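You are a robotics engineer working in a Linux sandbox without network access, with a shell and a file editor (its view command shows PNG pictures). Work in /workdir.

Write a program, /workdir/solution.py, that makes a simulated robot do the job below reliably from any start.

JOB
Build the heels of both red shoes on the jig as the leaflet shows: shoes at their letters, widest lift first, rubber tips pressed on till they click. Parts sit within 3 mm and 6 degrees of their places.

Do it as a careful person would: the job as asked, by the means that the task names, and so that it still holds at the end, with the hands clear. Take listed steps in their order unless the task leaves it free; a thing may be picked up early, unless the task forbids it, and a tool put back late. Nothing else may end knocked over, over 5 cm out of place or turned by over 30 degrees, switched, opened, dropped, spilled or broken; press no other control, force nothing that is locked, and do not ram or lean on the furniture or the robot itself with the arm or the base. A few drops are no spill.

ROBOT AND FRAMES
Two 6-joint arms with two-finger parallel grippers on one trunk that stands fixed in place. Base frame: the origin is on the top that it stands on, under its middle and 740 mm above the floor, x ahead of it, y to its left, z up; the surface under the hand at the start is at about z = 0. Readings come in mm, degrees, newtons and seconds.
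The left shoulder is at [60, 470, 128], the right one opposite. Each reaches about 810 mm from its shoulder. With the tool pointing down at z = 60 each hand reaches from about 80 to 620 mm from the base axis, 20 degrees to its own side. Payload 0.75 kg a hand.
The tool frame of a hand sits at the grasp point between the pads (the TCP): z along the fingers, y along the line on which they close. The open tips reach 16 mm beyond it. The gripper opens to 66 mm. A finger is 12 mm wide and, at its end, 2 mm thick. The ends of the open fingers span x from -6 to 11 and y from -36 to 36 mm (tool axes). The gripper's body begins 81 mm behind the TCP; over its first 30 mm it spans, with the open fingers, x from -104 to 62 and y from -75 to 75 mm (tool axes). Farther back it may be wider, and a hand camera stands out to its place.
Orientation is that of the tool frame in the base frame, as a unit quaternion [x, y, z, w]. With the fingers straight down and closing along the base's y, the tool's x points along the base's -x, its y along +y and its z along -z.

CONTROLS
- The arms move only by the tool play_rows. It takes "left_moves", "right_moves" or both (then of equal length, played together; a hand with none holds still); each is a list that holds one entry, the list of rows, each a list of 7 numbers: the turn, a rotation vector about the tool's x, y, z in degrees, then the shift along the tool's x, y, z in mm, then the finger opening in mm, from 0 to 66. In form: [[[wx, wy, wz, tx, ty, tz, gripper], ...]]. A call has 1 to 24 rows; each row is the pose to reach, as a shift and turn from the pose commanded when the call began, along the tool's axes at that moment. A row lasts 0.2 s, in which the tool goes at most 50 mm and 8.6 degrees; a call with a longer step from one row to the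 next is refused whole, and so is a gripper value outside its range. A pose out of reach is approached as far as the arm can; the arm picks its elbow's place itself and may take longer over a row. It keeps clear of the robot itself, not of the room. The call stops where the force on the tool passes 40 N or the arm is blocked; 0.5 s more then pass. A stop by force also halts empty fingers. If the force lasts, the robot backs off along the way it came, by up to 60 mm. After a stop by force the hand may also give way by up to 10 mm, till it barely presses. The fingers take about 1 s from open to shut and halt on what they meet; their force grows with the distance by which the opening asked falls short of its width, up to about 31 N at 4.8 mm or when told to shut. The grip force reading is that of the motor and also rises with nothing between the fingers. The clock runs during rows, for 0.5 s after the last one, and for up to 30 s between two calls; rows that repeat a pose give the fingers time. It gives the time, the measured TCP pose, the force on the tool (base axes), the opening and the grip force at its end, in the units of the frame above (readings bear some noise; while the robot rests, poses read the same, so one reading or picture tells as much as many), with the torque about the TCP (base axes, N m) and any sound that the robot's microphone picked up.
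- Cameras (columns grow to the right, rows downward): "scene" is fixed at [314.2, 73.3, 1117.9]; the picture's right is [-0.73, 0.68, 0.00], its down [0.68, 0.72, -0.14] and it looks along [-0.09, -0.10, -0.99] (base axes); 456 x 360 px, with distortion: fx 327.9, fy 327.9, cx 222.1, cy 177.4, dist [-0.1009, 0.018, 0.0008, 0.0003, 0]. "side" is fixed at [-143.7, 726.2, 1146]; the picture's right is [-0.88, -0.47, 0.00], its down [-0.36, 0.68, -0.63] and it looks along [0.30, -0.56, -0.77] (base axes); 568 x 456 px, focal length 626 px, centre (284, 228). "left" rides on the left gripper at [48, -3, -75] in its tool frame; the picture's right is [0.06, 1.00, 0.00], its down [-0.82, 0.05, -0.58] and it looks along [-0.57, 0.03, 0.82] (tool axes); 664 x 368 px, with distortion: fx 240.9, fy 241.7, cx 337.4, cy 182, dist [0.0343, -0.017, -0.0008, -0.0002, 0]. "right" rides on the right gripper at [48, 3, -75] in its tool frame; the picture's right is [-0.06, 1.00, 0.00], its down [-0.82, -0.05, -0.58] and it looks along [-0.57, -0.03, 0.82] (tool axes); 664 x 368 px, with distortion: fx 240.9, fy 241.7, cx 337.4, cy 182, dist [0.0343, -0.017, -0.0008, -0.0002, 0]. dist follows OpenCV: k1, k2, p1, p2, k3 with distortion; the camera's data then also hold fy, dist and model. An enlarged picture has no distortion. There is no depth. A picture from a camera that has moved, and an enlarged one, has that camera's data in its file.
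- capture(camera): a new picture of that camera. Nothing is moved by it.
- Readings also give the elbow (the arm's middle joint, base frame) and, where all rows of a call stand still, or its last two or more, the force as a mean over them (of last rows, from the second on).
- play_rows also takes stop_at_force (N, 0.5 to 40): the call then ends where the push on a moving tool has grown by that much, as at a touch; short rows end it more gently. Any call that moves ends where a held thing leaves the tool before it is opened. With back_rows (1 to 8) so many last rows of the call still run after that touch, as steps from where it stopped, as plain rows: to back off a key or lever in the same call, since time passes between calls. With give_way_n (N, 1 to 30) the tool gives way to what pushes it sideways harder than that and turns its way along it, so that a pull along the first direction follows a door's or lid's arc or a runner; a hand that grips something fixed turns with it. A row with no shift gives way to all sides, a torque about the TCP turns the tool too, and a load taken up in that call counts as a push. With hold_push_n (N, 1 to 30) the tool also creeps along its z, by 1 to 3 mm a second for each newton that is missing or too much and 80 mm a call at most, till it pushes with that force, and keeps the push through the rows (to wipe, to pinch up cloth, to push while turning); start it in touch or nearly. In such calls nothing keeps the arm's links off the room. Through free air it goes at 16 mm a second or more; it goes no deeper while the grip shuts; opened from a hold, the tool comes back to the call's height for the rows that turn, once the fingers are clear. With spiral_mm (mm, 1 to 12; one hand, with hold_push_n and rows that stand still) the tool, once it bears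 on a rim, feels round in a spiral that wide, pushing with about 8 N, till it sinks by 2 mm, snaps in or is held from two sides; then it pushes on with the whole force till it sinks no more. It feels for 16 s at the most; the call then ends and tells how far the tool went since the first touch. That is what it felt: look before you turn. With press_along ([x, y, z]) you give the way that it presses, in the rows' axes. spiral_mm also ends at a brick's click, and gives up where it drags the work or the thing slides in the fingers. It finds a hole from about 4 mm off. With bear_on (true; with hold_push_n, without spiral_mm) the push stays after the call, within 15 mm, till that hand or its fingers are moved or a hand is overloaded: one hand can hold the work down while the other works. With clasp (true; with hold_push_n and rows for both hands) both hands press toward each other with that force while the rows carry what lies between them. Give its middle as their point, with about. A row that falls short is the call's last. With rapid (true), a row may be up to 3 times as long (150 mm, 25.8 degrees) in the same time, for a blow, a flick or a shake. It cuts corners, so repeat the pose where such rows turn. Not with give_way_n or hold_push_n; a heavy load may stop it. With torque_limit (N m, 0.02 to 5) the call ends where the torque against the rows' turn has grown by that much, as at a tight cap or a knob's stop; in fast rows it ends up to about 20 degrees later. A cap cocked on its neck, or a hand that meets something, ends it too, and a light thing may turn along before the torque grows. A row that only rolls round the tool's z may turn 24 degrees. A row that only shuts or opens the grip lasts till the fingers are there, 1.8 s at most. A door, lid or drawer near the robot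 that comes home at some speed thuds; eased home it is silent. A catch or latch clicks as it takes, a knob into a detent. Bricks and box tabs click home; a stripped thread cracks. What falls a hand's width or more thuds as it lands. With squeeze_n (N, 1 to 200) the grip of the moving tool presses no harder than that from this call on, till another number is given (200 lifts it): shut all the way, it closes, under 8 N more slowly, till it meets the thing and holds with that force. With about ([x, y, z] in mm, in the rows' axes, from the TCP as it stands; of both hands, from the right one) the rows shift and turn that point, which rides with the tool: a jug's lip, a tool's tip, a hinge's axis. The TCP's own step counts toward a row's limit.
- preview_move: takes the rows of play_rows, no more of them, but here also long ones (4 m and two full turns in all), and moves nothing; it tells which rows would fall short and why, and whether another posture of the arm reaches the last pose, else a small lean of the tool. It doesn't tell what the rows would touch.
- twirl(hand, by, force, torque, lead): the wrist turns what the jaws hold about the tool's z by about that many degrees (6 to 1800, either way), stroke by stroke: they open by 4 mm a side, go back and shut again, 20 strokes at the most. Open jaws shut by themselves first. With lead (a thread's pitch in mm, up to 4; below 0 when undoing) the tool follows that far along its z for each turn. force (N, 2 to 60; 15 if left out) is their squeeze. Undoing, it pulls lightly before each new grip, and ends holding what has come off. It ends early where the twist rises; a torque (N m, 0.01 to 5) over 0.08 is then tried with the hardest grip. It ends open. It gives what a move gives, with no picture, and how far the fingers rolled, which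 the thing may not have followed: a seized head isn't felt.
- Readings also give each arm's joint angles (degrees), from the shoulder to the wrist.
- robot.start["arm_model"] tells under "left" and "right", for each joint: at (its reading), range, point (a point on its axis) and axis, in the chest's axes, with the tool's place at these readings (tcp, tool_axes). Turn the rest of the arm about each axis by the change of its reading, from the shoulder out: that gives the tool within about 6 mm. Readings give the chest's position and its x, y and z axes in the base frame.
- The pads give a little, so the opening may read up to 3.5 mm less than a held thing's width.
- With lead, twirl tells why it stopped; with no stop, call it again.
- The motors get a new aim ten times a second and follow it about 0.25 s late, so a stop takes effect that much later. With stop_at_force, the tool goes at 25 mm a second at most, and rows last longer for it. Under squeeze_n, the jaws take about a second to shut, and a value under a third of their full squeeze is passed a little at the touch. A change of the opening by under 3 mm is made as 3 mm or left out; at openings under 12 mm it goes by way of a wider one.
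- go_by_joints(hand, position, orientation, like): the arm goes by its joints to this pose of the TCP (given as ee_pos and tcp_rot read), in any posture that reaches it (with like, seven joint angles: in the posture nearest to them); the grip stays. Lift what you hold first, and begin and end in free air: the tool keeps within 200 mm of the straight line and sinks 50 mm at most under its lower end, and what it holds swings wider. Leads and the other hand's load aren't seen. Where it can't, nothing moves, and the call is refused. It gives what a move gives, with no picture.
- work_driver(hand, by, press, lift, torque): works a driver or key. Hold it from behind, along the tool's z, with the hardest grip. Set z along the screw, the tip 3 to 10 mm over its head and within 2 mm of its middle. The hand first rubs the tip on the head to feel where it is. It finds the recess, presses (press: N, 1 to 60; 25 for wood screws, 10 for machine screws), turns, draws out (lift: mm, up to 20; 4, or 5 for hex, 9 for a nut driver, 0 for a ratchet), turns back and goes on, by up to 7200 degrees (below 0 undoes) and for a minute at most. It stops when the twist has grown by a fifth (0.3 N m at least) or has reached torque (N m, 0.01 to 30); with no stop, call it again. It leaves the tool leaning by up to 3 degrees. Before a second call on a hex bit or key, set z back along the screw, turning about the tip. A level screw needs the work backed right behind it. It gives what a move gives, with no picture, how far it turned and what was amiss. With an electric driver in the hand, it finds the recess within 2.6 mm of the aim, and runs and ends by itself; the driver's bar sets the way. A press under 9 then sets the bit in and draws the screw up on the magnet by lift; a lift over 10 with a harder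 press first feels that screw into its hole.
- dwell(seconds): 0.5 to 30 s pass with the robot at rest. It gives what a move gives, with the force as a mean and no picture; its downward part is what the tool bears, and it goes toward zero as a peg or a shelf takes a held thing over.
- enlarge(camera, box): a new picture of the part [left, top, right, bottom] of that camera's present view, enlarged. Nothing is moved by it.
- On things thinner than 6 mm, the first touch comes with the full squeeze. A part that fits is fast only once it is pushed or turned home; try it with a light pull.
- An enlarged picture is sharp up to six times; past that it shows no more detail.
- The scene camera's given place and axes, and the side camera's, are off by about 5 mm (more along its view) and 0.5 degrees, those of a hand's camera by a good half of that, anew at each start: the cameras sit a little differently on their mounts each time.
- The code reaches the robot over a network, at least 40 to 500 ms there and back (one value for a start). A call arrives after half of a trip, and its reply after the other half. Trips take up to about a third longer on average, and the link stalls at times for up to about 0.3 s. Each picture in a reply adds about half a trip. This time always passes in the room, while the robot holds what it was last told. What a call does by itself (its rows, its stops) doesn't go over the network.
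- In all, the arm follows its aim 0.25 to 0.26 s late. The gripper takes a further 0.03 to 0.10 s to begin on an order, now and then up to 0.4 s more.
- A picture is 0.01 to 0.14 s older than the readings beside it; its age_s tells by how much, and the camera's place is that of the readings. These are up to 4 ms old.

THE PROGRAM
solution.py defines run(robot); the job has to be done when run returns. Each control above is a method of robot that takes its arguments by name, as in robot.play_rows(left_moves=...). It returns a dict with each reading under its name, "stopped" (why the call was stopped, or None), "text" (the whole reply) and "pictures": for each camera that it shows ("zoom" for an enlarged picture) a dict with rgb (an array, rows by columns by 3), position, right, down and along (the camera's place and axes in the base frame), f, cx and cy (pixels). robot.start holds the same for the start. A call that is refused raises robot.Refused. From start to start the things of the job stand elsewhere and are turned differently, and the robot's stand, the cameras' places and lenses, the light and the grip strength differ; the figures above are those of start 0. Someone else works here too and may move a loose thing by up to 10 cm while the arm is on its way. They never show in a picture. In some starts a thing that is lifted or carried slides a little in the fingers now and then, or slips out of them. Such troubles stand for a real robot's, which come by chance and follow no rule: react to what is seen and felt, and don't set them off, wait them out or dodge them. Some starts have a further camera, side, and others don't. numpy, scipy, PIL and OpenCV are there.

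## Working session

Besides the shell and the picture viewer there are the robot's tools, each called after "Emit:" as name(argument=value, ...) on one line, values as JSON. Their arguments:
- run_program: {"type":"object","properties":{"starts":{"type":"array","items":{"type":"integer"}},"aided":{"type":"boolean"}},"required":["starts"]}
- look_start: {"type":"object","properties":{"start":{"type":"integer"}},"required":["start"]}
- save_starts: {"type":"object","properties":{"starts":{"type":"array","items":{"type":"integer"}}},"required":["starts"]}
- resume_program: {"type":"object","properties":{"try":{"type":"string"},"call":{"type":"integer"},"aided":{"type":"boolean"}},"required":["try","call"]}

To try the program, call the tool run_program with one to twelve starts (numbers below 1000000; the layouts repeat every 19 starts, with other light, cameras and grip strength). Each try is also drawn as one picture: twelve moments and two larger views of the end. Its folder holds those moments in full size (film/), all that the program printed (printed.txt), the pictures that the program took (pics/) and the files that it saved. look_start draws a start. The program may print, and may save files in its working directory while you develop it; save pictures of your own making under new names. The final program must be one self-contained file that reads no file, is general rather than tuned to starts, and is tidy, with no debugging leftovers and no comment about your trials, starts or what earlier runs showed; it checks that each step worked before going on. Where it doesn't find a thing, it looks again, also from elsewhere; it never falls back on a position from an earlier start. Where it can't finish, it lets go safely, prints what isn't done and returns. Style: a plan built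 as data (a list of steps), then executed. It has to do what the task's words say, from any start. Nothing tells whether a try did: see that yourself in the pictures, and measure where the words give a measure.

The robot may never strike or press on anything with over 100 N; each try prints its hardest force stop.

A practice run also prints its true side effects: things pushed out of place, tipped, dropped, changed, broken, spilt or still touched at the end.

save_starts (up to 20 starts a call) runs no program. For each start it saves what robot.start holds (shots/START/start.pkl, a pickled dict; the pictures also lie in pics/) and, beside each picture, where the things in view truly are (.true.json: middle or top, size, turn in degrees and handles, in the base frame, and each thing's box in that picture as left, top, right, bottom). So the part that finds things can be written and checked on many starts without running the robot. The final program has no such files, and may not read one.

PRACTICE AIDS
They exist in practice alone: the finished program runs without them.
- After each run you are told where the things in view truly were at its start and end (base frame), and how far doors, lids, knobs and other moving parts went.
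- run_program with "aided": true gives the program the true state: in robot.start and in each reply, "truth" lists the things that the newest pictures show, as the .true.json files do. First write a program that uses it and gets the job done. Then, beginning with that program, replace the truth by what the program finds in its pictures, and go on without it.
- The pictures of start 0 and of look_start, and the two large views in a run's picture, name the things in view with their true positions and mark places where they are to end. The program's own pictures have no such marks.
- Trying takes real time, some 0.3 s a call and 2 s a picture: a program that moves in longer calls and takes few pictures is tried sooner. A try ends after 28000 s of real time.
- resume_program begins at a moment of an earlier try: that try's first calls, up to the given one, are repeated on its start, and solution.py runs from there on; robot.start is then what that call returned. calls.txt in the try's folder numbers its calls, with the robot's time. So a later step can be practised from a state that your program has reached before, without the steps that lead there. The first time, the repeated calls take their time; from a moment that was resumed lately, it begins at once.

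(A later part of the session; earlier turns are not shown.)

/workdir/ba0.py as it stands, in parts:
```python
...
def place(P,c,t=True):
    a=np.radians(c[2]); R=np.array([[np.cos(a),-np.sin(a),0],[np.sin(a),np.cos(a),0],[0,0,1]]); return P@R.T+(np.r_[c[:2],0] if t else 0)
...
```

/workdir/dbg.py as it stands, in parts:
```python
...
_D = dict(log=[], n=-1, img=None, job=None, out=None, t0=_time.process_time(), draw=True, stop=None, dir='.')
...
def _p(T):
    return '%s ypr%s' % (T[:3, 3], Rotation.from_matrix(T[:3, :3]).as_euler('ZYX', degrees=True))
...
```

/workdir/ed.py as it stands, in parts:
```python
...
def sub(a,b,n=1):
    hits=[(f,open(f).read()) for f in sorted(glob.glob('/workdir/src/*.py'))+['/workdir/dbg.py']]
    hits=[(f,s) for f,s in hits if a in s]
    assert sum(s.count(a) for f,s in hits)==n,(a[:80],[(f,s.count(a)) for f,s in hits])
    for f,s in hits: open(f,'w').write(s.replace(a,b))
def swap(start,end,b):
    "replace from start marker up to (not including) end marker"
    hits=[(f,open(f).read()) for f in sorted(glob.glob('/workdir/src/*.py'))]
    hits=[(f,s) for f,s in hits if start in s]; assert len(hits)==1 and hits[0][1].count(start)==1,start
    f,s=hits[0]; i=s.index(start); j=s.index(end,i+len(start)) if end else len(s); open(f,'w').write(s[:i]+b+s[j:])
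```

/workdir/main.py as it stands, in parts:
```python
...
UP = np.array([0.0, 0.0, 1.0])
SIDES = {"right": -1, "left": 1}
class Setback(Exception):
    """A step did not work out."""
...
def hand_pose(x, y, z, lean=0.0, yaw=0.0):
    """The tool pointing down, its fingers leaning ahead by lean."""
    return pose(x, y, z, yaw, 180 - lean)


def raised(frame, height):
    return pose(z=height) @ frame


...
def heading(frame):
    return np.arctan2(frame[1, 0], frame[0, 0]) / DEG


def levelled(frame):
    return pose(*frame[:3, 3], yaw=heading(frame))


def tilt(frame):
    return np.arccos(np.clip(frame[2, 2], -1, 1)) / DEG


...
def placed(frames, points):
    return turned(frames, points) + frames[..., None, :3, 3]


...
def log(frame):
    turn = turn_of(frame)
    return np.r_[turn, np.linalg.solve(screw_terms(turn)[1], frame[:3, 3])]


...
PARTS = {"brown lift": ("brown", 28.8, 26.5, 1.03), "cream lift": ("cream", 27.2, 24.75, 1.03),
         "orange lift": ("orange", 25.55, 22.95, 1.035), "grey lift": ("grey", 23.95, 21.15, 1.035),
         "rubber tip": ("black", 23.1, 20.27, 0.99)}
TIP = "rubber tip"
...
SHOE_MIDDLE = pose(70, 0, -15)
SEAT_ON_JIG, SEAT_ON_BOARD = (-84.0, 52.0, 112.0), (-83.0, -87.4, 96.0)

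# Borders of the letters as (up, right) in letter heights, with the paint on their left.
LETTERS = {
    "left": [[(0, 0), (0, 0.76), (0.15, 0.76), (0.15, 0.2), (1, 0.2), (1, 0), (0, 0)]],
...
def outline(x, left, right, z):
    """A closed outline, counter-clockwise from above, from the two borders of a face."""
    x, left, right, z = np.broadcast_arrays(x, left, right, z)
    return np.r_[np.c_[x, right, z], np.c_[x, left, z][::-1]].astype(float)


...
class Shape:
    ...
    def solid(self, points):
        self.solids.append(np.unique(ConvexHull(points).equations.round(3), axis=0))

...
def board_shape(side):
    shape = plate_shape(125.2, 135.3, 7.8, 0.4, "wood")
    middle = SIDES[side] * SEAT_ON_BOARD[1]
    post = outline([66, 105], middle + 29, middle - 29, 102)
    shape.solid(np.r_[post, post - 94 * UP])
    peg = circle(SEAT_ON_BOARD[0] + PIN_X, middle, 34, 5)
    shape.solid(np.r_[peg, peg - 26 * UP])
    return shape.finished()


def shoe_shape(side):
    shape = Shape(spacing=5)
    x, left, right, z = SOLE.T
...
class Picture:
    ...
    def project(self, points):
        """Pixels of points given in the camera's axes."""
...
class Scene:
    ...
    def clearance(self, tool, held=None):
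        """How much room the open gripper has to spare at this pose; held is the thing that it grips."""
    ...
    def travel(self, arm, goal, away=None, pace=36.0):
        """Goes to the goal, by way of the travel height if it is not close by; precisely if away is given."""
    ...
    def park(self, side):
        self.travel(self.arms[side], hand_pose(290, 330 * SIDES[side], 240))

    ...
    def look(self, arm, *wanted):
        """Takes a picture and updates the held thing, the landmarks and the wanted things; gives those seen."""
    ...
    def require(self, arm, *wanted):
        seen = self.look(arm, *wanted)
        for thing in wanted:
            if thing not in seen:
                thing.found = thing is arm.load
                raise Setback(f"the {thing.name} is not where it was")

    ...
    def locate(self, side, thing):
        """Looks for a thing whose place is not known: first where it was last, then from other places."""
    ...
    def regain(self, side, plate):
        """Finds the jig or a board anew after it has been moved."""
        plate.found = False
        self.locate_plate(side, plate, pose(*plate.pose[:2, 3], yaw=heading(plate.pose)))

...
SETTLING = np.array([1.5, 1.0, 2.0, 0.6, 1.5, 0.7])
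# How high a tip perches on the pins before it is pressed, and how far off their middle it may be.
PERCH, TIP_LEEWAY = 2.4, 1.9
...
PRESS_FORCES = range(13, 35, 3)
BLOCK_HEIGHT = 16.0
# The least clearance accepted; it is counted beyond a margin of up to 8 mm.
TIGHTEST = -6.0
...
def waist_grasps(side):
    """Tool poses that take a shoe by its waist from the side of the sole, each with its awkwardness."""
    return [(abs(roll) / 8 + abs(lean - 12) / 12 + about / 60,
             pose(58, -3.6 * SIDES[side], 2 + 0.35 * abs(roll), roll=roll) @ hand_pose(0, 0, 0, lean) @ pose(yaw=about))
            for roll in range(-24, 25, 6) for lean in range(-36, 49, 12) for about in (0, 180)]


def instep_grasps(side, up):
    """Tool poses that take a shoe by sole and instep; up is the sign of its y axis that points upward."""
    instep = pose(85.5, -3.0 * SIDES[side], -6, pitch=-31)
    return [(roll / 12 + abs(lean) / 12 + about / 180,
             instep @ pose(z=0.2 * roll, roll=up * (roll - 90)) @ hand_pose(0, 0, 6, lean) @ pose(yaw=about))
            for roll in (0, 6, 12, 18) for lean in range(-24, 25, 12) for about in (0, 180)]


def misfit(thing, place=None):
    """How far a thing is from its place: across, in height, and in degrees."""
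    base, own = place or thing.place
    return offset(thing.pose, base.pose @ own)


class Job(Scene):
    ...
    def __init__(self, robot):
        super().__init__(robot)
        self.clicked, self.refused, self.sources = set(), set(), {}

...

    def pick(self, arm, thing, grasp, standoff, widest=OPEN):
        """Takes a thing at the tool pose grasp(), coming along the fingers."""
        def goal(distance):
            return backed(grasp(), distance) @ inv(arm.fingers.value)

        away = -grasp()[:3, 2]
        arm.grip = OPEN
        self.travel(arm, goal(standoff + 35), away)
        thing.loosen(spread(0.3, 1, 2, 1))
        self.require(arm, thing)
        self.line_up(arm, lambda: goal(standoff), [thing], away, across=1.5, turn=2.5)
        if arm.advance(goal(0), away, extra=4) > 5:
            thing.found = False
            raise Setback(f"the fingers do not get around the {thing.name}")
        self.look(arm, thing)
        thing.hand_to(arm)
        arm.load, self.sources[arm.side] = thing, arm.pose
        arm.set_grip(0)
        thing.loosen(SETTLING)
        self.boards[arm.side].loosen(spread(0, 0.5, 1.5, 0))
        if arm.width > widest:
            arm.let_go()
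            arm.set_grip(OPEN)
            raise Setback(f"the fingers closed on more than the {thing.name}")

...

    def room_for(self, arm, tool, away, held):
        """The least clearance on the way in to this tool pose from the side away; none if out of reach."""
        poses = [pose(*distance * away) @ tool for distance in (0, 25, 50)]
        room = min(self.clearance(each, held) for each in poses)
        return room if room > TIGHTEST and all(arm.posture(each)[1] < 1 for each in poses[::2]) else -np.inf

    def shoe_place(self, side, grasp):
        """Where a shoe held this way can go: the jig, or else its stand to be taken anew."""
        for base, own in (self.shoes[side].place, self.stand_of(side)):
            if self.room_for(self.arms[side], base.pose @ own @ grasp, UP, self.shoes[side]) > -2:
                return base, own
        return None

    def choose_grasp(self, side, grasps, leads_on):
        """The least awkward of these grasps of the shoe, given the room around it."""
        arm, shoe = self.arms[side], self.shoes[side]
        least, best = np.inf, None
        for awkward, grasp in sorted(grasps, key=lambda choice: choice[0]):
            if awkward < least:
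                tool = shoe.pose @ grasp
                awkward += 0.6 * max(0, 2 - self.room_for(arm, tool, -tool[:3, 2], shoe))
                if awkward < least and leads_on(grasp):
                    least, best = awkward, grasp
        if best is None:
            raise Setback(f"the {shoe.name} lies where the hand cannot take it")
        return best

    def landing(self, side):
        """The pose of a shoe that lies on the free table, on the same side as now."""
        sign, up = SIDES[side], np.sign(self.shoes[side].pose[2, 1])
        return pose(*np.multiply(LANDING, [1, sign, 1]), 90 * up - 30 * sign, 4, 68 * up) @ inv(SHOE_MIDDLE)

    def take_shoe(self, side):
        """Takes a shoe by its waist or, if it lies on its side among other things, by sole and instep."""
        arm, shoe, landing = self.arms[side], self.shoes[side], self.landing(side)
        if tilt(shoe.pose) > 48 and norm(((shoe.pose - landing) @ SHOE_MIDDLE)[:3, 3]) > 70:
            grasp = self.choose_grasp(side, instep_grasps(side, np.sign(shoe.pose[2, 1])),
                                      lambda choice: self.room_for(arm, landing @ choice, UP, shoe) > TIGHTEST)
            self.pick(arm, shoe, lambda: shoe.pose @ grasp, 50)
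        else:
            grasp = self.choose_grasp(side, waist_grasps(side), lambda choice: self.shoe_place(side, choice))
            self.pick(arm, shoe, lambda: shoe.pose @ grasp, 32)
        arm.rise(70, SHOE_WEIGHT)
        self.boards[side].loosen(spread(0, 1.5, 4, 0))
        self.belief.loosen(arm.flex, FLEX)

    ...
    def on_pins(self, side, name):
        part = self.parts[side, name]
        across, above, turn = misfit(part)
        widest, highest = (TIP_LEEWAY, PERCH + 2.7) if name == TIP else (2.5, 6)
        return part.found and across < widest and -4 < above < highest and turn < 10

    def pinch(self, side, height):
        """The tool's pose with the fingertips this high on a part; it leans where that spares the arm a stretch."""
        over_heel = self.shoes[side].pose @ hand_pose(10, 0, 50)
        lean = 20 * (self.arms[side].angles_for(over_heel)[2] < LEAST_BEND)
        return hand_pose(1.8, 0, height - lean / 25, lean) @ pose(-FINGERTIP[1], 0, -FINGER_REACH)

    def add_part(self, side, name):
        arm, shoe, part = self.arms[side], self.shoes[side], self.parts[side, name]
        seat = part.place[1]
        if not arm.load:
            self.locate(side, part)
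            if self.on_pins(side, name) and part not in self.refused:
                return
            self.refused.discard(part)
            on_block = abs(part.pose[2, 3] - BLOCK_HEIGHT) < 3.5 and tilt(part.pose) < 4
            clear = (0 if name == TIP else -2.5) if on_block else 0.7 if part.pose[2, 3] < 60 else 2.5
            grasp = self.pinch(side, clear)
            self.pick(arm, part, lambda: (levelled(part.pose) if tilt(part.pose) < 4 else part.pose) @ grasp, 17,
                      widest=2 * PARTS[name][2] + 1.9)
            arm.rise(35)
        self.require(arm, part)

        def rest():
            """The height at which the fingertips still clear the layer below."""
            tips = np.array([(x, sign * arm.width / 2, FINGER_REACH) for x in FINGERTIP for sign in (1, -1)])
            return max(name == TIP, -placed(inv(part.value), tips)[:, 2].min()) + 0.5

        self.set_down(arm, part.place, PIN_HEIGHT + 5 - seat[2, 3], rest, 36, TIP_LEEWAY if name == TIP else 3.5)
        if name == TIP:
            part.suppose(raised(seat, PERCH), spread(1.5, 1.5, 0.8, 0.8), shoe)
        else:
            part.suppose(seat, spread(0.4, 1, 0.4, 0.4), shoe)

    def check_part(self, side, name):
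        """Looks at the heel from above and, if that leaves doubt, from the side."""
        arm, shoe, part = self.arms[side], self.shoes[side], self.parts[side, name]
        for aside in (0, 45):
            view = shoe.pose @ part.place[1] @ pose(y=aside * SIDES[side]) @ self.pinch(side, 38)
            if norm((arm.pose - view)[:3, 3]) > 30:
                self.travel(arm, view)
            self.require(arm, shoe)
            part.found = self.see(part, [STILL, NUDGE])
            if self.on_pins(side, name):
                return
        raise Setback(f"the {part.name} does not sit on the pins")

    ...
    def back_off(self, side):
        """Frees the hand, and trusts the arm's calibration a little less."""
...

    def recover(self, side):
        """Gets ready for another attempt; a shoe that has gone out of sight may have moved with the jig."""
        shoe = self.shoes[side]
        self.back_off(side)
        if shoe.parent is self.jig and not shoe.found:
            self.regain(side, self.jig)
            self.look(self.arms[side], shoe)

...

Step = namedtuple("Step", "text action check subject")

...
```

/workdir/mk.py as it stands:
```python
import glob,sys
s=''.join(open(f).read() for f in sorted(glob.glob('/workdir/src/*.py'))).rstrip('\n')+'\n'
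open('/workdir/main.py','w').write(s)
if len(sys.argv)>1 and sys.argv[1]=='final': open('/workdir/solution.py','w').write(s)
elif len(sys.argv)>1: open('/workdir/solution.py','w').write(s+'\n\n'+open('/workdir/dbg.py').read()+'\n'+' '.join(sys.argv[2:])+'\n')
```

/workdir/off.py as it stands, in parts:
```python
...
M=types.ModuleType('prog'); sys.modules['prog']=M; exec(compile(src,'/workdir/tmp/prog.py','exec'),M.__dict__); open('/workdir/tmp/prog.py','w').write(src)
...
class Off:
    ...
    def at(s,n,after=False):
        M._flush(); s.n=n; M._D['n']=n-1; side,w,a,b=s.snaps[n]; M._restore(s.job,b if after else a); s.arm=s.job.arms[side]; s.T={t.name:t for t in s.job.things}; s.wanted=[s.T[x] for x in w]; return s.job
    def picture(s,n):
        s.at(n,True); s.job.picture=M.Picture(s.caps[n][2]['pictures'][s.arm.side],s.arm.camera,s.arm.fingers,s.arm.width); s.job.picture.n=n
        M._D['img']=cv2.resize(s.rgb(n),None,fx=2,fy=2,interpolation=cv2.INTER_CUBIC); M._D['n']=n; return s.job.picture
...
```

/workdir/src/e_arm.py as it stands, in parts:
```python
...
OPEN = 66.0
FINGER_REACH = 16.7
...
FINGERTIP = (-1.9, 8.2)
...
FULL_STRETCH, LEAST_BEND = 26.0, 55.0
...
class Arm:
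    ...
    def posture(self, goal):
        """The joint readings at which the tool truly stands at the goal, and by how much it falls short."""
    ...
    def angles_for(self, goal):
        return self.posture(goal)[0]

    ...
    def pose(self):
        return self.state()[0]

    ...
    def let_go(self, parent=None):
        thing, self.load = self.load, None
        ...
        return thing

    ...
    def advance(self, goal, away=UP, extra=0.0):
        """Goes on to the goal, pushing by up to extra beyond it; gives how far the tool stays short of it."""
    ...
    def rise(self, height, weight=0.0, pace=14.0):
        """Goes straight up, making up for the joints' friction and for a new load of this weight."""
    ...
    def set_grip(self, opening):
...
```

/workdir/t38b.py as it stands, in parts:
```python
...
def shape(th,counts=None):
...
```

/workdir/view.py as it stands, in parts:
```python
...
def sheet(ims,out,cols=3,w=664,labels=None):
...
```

View /workdir/tmp/b.png

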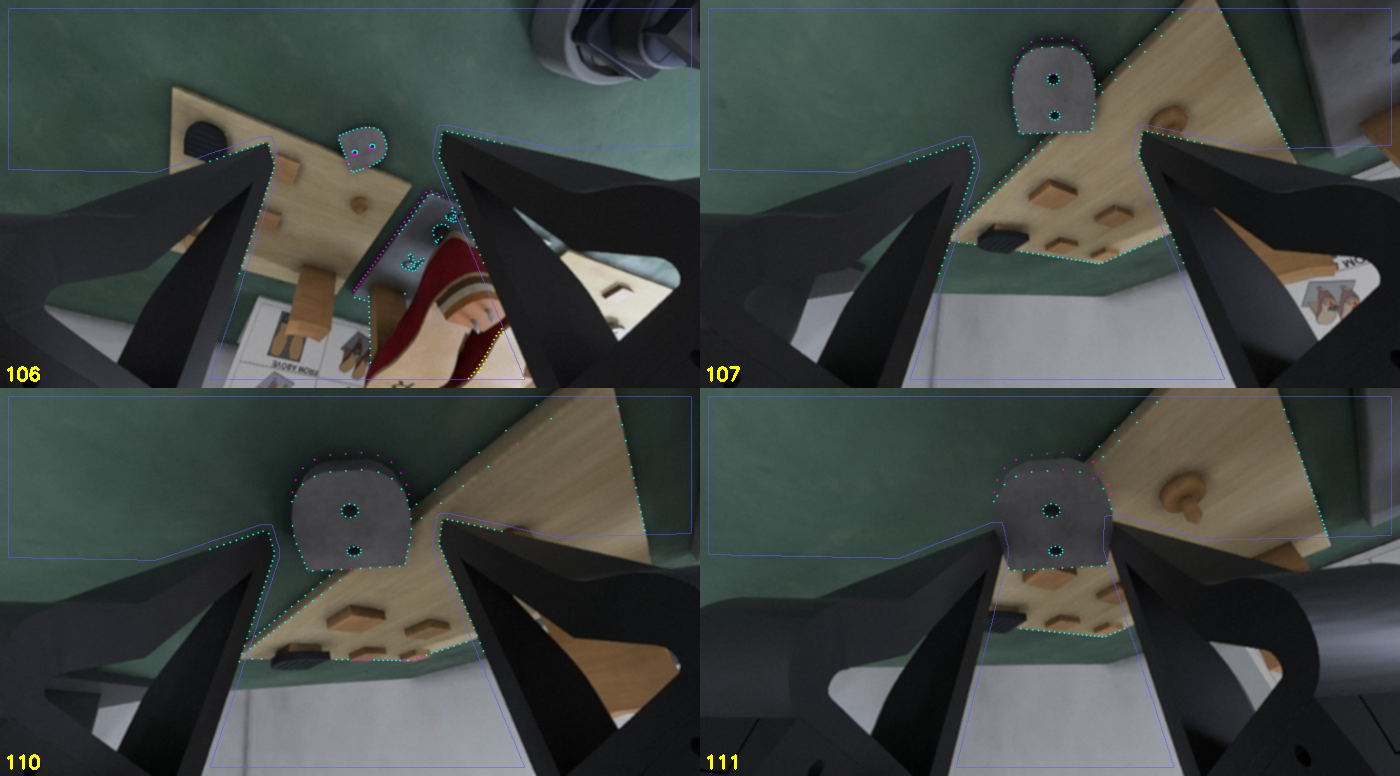

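```bash
cd /workdir && cp -r src tmp/src_024 && cat ed.py && python - <<'EOF'
from ed import *
sub('''    shape.solid(np.r_[peg, peg - 26 * UP])
''','''    shape.solid(np.r_[peg, peg - 26 * UP])
    block = outline([-14, 12], 11, -11, BLOCK_HEIGHT - 0.5)
    for x in (-85, 0, 85):
        for y in (12, 94):
            shape.solid(np.r_[block, block - 8 * UP] + [x, SIDES[side] * y, 0])
''')
sub('''BLOCK_HEIGHT = 16.0
''','')
sub('''SEAT_ON_JIG, SEAT_ON_BOARD = (-84.0, 52.0, 112.0), (-83.0, -87.4, 96.0)
''','''SEAT_ON_JIG, SEAT_ON_BOARD = (-84.0, 52.0, 112.0), (-83.0, -87.4, 96.0)
# How high the parts lie on the blocks of their board.
BLOCK_HEIGHT = 16.0
''')
sub('''def misfit(thing, place=None):''','''def pinch(height, lean, along=1.8):
    """The tool's pose with the lower corners of the fingertips this high on a part, and this far along it."""
    return hand_pose(along, 0, height - abs(lean) / 25, lean) @ pose(-FINGERTIP[int(lean >= 0)], 0, -FINGER_REACH)


def loose_grasps(lean):
    """Tool poses that take a part lying loose, across or lengthwise; lean is the one that suits the arm."""
    return [(abs(other - lean) / 15 + abs(along) / 4 + abs(about) / 45,
             pose(-1.6 * (about % 180 > 0), yaw=about) @ pinch(0.7, other, along + 1.8))
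            for other in (-20, 0, 20, 35) for along in (-8, -4, 0, 6) for about in (0, 90, -90, 180)]


def misfit(thing, place=None):''')
sub('''self.clicked, self.refused, self.sources = set(), set(), {}''','''self.clicked, self.refused, self.sources, self.tried = set(), set(), {}, []''')
# move room_for and choose_grasp to the common part
swap('''    def room_for(self''','''    def shoe_place(''','')
swap('''    def choose_grasp(self''','''    def landing(''','')
sub('''    def pick(self, arm, thing''','''    def room_for(self, arm, tool, away, held):
        """The least clearance on the way in to this tool pose from the side away; none if out of reach."""
        poses = [pose(*distance * away) @ tool for distance in (0, 25, 50)]
        room = min(self.clearance(each, held) for each in poses)
        return room if room > TIGHTEST and all(arm.posture(each)[1] < 1 for each in poses[::2]) else -np.inf

    def choose_grasp(self, arm, thing, grasps, leads_on):
        """The least awkward of these grasps, given the room around the thing and the grasps tried before."""
        least, best = np.inf, None
        for awkward, grasp in sorted(grasps, key=lambda choice: choice[0]):
            if awkward < least:
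                tool = thing.pose @ grasp
                awkward += 0.6 * max(0, 2 - self.room_for(arm, tool, -tool[:3, 2], thing))
                awkward += sum(4 / (1 + (norm(log(inv(tool) @ earlier)) / 8) ** 2) for earlier in self.tried)
                if awkward < least and leads_on(grasp):
                    least, best = awkward, grasp
        if best is None:
            thing.found = False
            raise Setback(f"the {thing.name} lies where the hand cannot take it")
        self.tried.append(thing.pose @ best)
        return best

    def pick(self, arm, thing''')
sub('''self.choose_grasp(side, instep_grasps(''','''self.choose_grasp(arm, shoe, instep_grasps(''')
sub('''self.choose_grasp(side, waist_grasps(''','''self.choose_grasp(arm, shoe, waist_grasps(''')
swap('''    def pinch(self, side, height):''','''        self.require(arm, part)

        def rest''','''    def easy_lean(self, side):
        """The fingers lean where that spares the arm a stretch over the heel."""
        over_heel = self.shoes[side].pose @ hand_pose(10, 0, 50)
        return 20 * (self.arms[side].angles_for(over_heel)[2] < LEAST_BEND)

    def take_part(self, side, name):
        """Takes a part from its block, off the pins, or from wherever else it has come to lie."""
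        arm, part, lean = self.arms[side], self.parts[side, name], self.easy_lean(side)
        seat, widest = self.shoes[side].pose @ part.place[1], OPEN
        if abs(part.pose[2, 3] - BLOCK_HEIGHT) < 3.5 and tilt(part.pose) < 4 and abs(heading(part.pose)) < 25:
            grasp = pinch(0 if name == TIP else -2.5, lean)
        elif norm((part.pose - seat)[:3, 3]) < 40:
            grasp, widest = pinch(2.5, lean), 2 * PARTS[name][2] + 1.9
        else:
            grasp = self.choose_grasp(arm, part, loose_grasps(lean),
                                      lambda choice: self.room_for(arm, seat @ choice, UP, part) > TIGHTEST)
        self.pick(arm, part, lambda: (levelled(part.pose) if tilt(part.pose) < 4 else part.pose) @ grasp, 17, widest)
        arm.rise(35)

    def add_part(self, side, name):
        arm, shoe, part = self.arms[side], self.shoes[side], self.parts[side, name]
        seat = part.place[1]
        if not arm.load:
            self.locate(side, part)
            if self.on_pins(side, name) and part not in self.refused:
                return
            self.refused.discard(part)
            self.take_part(side, name)
''')
sub('''@ self.pinch(side, 38)''','''@ pinch(38, self.easy_lean(side))''')
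swap('''    def recover(self, side):''','''Step = namedtuple''','''    def put_back(self, side):
        """Puts what the hand holds back where it was taken."""
        arm = self.arms[side]
        self.travel(arm, raised(self.sources[side], 40), UP, 20)
        arm.advance(self.sources[side])
        arm.let_go().found = False
        arm.set_grip(OPEN)

    def recover(self, side):
        """Gets ready for another attempt; a shoe that has gone out of sight may have moved with the jig."""
        arm, shoe = self.arms[side], self.shoes[side]
        if arm.load and not any(arm.load in self.look(arm) for _ in range(2)):
            self.put_back(side)
        self.back_off(side)
        if shoe.parent is self.jig and not shoe.found:
            self.regain(side, self.jig)
            self.look(arm, shoe)

    def give_up(self, side):
        if self.arms[side].load:
            self.put_back(side)
        self.back_off(side)
        self.park(side)


''')
EOF
python mk.py dev "_drop_test([s+' '+n for s in SIDES for n in PARTS])" && python -c "import main; print(len(main.loose_grasps(0)))"; cat off.py
```

```text
import glob
def sub(a,b,n=1):
    hits=[(f,open(f).read()) for f in sorted(glob.glob('/workdir/src/*.py'))+['/workdir/dbg.py']]
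    hits=[(f,s) for f,s in hits if a in s]
    assert sum(s.count(a) for f,s in hits)==n,(a[:80],[(f,s.count(a)) for f,s in hits])
    for f,s in hits: open(f,'w').write(s.replace(a,b))
def swap(start,end,b):
    "replace from start marker up to (not including) end marker"
    hits=[(f,open(f).read()) for f in sorted(glob.glob('/workdir/src/*.py'))]
    hits=[(f,s) for f,s in hits if start in s]; assert len(hits)==1 and hits[0][1].count(start)==1,start
    f,s=hits[0]; i=s.index(start); j=s.index(end,i+len(start)) if end else len(s); open(f,'w').write(s[:i]+b+s[j:])
64
"offline access to recorded looks:  O=Off('012'); j=O.at(n) (before look n) / O.at(n,True) (after); O.picture(n)"
import glob,pickle,sys,os,io,types,numpy as np,cv2
src=''.join(open(f).read() for f in sorted(glob.glob('/workdir/src/*.py')))+'\n\n'+open('/workdir/dbg.py').read()
M=types.ModuleType('prog'); sys.modules['prog']=M; exec(compile(src,'/workdir/tmp/prog.py','exec'),M.__dict__); open('/workdir/tmp/prog.py','w').write(src)
M._D.update(out=sys.stdout,dir='/workdir/tmp/off'); os.makedirs('/workdir/tmp/off',exist_ok=True)
def quiet(on=True): M._D['out']=open(os.devnull,'w') if on else sys.stdout
class Off:
    Refused=RuntimeError
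    def __init__(s,run):
        s.dir=glob.glob(f'/workdir/runs/{run}*')[0]; R=pickle.load(open(s.dir+'/rec.pkl','rb')); s.R=R; s.start=R['start']; s.snaps=R.get('snaps') or {}
        s.caps=[(k,kw,r) for k,kw,r in R['log'] if k=='capture']; s.job=M.Job(s)
    def capture(s,camera):
        M._D['log'].append(s.caps[s.n]); M._D['log'][:]=M._D['log'][-1:]; return s.caps[s.n][2]
    def at(s,n,after=False):
        M._flush(); s.n=n; M._D['n']=n-1; side,w,a,b=s.snaps[n]; M._restore(s.job,b if after else a); s.arm=s.job.arms[side]; s.T={t.name:t for t in s.job.things}; s.wanted=[s.T[x] for x in w]; return s.job
    def picture(s,n):
        s.at(n,True); s.job.picture=M.Picture(s.caps[n][2]['pictures'][s.arm.side],s.arm.camera,s.arm.fingers,s.arm.width); s.job.picture.n=n
        M._D['img']=cv2.resize(s.rgb(n),None,fx=2,fy=2,interpolation=cv2.INTER_CUBIC); M._D['n']=n; return s.job.picture
    def rgb(s,n): k,kw,r=s.caps[n]; return r['pictures'][kw['camera']]['rgb']
    def truth(s,n): return s.caps[n][2].get('truth')
```

```bash
cd /workdir && cat > t47.py <<'EOF'
from off import *
import time
from view import sheet
ims=[]
for run,n in (('024_start12',107),('024_start12',106),('024_start3',122),('024_start3',123)):
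    O=Off(run); p=O.picture(n); j=O.job; b=j.boards[O.arm.side]; im=M._D['img']; M._D['img']=None
    block = M.outline([-14, 12], 11, -11, 15.5)
    for x in (-85,0,85):
        for y in (12,94):
            u=p.project(M.placed(M.inv(p.camera.pose)@b.pose, block+[x,M.SIDES[O.arm.side]*y,0])); cv2.polylines(im,[np.int32(u*2+.5)],True,(0,255,255),1)
    ims.append(im)
sheet(ims,'tmp/a.png',2,700,range(4))
for run,side,name,n in (('024_start3','left','grey lift',123),('024_start12','right','grey lift',106),('024_start9','right','cream lift',None)):
    O=Off(run)
    if n is None: n=[k for k,v in O.snaps.items() if 'right cream lift' in v[1]][6]
    j=O.at(n,True); part=j.parts[side,name]; print(run,n,M._p(part.pose)); arm=j.arms[side]; seat=j.shoes[side].pose@part.place[1]
    for k in range(4):
        t=time.time()
        try: g=j.choose_grasp(arm,part,M.loose_grasps(j.easy_lean(side)),lambda c:j.room_for(arm,seat@c,M.UP,part)>M.TIGHTEST); T=part.pose@g; print('room',j.room_for(arm,T,-T[:3,2],part),time.time()-t)
        except M.Setback as e: print(time.time()-t); break
EOF
python t47.py
```

```text
024_start3 123 [264.8 108.8  12.6] ypr[23.2  0.5  1.9]
SETBACK the left grey lift lies where the hand cannot take it call 0
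4.86632227897644
024_start12 106 [ 192.1 -127.1    8.4] ypr[-46.2  -1.2   7.4]
 == grasp [ 3.8  0.  18.4] ypr[  0. -20.   0.]
room 3.9688347389160223 0.375990629196167
 == grasp [10.   0.  17.4] ypr[ 0. -0.  0.]
room 5.079041794079018 0.8756272792816162
 == grasp [-1.6  3.8 18.4] ypr[ 90. -20.   0.]
room 1.9600118051680837 1.2967078685760498
 == grasp [ -1.6 -10.   17.4] ypr[-90.  -0.   0.]
room 2.834484635407597 3.7193543910980225
024_start9 58 [ 330.1 -308.    17.7] ypr[ 16.9  -0.2 -10.6]
 == grasp [-1.6 10.  17.4] ypr[90. -0.  0.]
room 2.1737294254814215 1.0465641021728516
 == grasp [ -1.6 -10.   17.4] ypr[-90.  -0.   0.]
room 7.094164140658816 1.0529932975769043
 == grasp [10.   0.  17.4] ypr[ 0. -0.  0.]
room -2.7625758766960957 1.4227914810180664
 == grasp [-1.6 -3.8 18.4] ypr[-90. -20.   0.]
room 4.826546233816998 3.636397123336792
```

View /workdir/tmp/a.png

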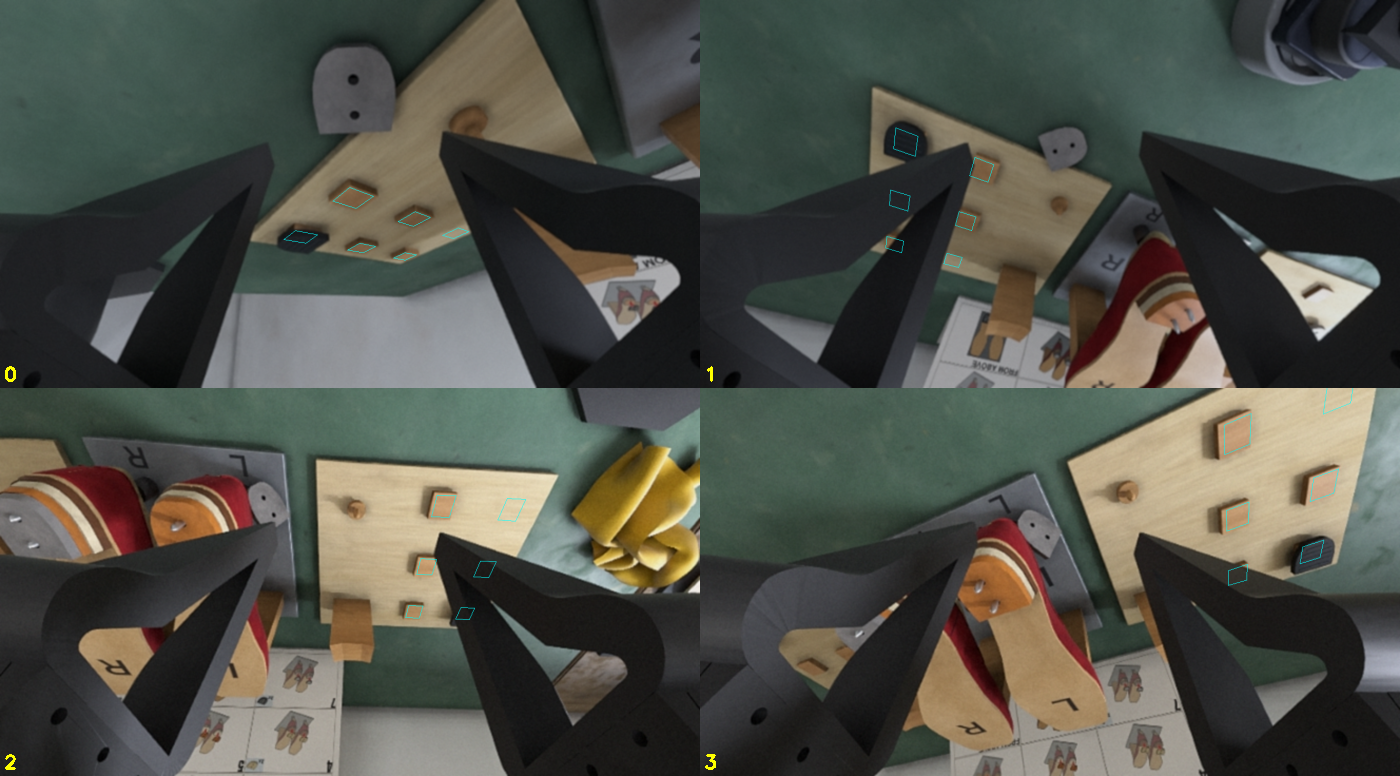

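```bash
cd /workdir && python - <<'EOF'
from ed import *
sub('outline([-14, 12], 11, -11, BLOCK_HEIGHT - 0.5)','outline([-15.5, 14.5], 13, -13, BLOCK_HEIGHT - 0.5)')
swap('def pinch(height','def misfit(','''def pinch(height, lean, x=PINCH_X):
    """The tool's pose with the fingertips this high on a part, and their middle at x."""
    corner = FINGERTIP[int(lean >= 0)]
    return hand_pose(x + np.mean(FINGERTIP) - corner, 0, height - abs(lean) / 25, lean) @ pose(-corner, 0, -FINGER_REACH)


def loose_grasps(easy_lean):
    """Tool poses that take a part lying loose, across or lengthwise, each with its awkwardness."""
    return [(abs(lean - easy_lean) / 15 + abs(aside) / 4 + abs(about) / 45,
             pose(-1.6 if about % 180 else PINCH_X, yaw=about) @ pinch(0.7, lean, aside))
            for lean in (-20, 0, 20, 35) for aside in (-7, 0, 7) for about in (0, 90, -90, 180)]


''')
sub('''# How high a tip perches''','''# How far ahead of the middle between its holes a part is gripped.
PINCH_X = 6.85
# How high a tip perches''')
EOF
python mk.py dev "_drop_test([s+' '+n for s in SIDES for n in PARTS], 12, 40)" && python t47.py
```

```text
024_start3 123 [264.8 108.8  12.6] ypr[23.2  0.5  1.9]
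 == grasp [-1.6 14.9 17.7] ypr[-90. -35.   0.]
room -2.5431678715483095 3.886223554611206
 == grasp [-1.6 14.9 17.7] ypr[-90. -35.   0.]
room -2.5431678715483095 4.040673017501831
 == grasp [-1.6 14.9 17.7] ypr[-90. -35.   0.]
room -2.5431678715483095 4.184780836105347
 == grasp [-1.6 14.9 17.7] ypr[-90. -35.   0.]
room -2.5431678715483095 4.081936836242676
024_start12 106 [ 192.1 -127.1    8.4] ypr[-46.2  -1.2   7.4]
 == grasp [ 3.8  0.  18.4] ypr[  0. -20.   0.]
room 3.9688347389160223 0.3712022304534912
 == grasp [10.   0.  17.4] ypr[ 0. -0.  0.]
room 5.079041794079018 0.8272180557250977
 == grasp [-1.6 -3.1 18.4] ypr[ 90. -20.   0.]
room 2.5487388360107874 1.1451904773712158
 == grasp [-1.6 -3.1 17.4] ypr[-90.  -0.   0.]
room 2.6893960831283326 3.005518913269043
024_start9 58 [ 330.1 -308.    17.7] ypr[ 16.9  -0.2 -10.6]
 == grasp [-1.6  3.1 17.4] ypr[90. -0.  0.]
room 4.147640978950256 0.9540238380432129
 == grasp [-1.6 -3.1 17.4] ypr[-90.  -0.   0.]
room 6.350283676531755 1.107226848602295
 == grasp [10.   0.  17.4] ypr[ 0. -0.  0.]
room -2.7625758766960957 0.9536910057067871
 == grasp [-1.6 -3.1 18.4] ypr[ 90. -20.   0.]
room 6.3341741779555045 3.0334150791168213
```

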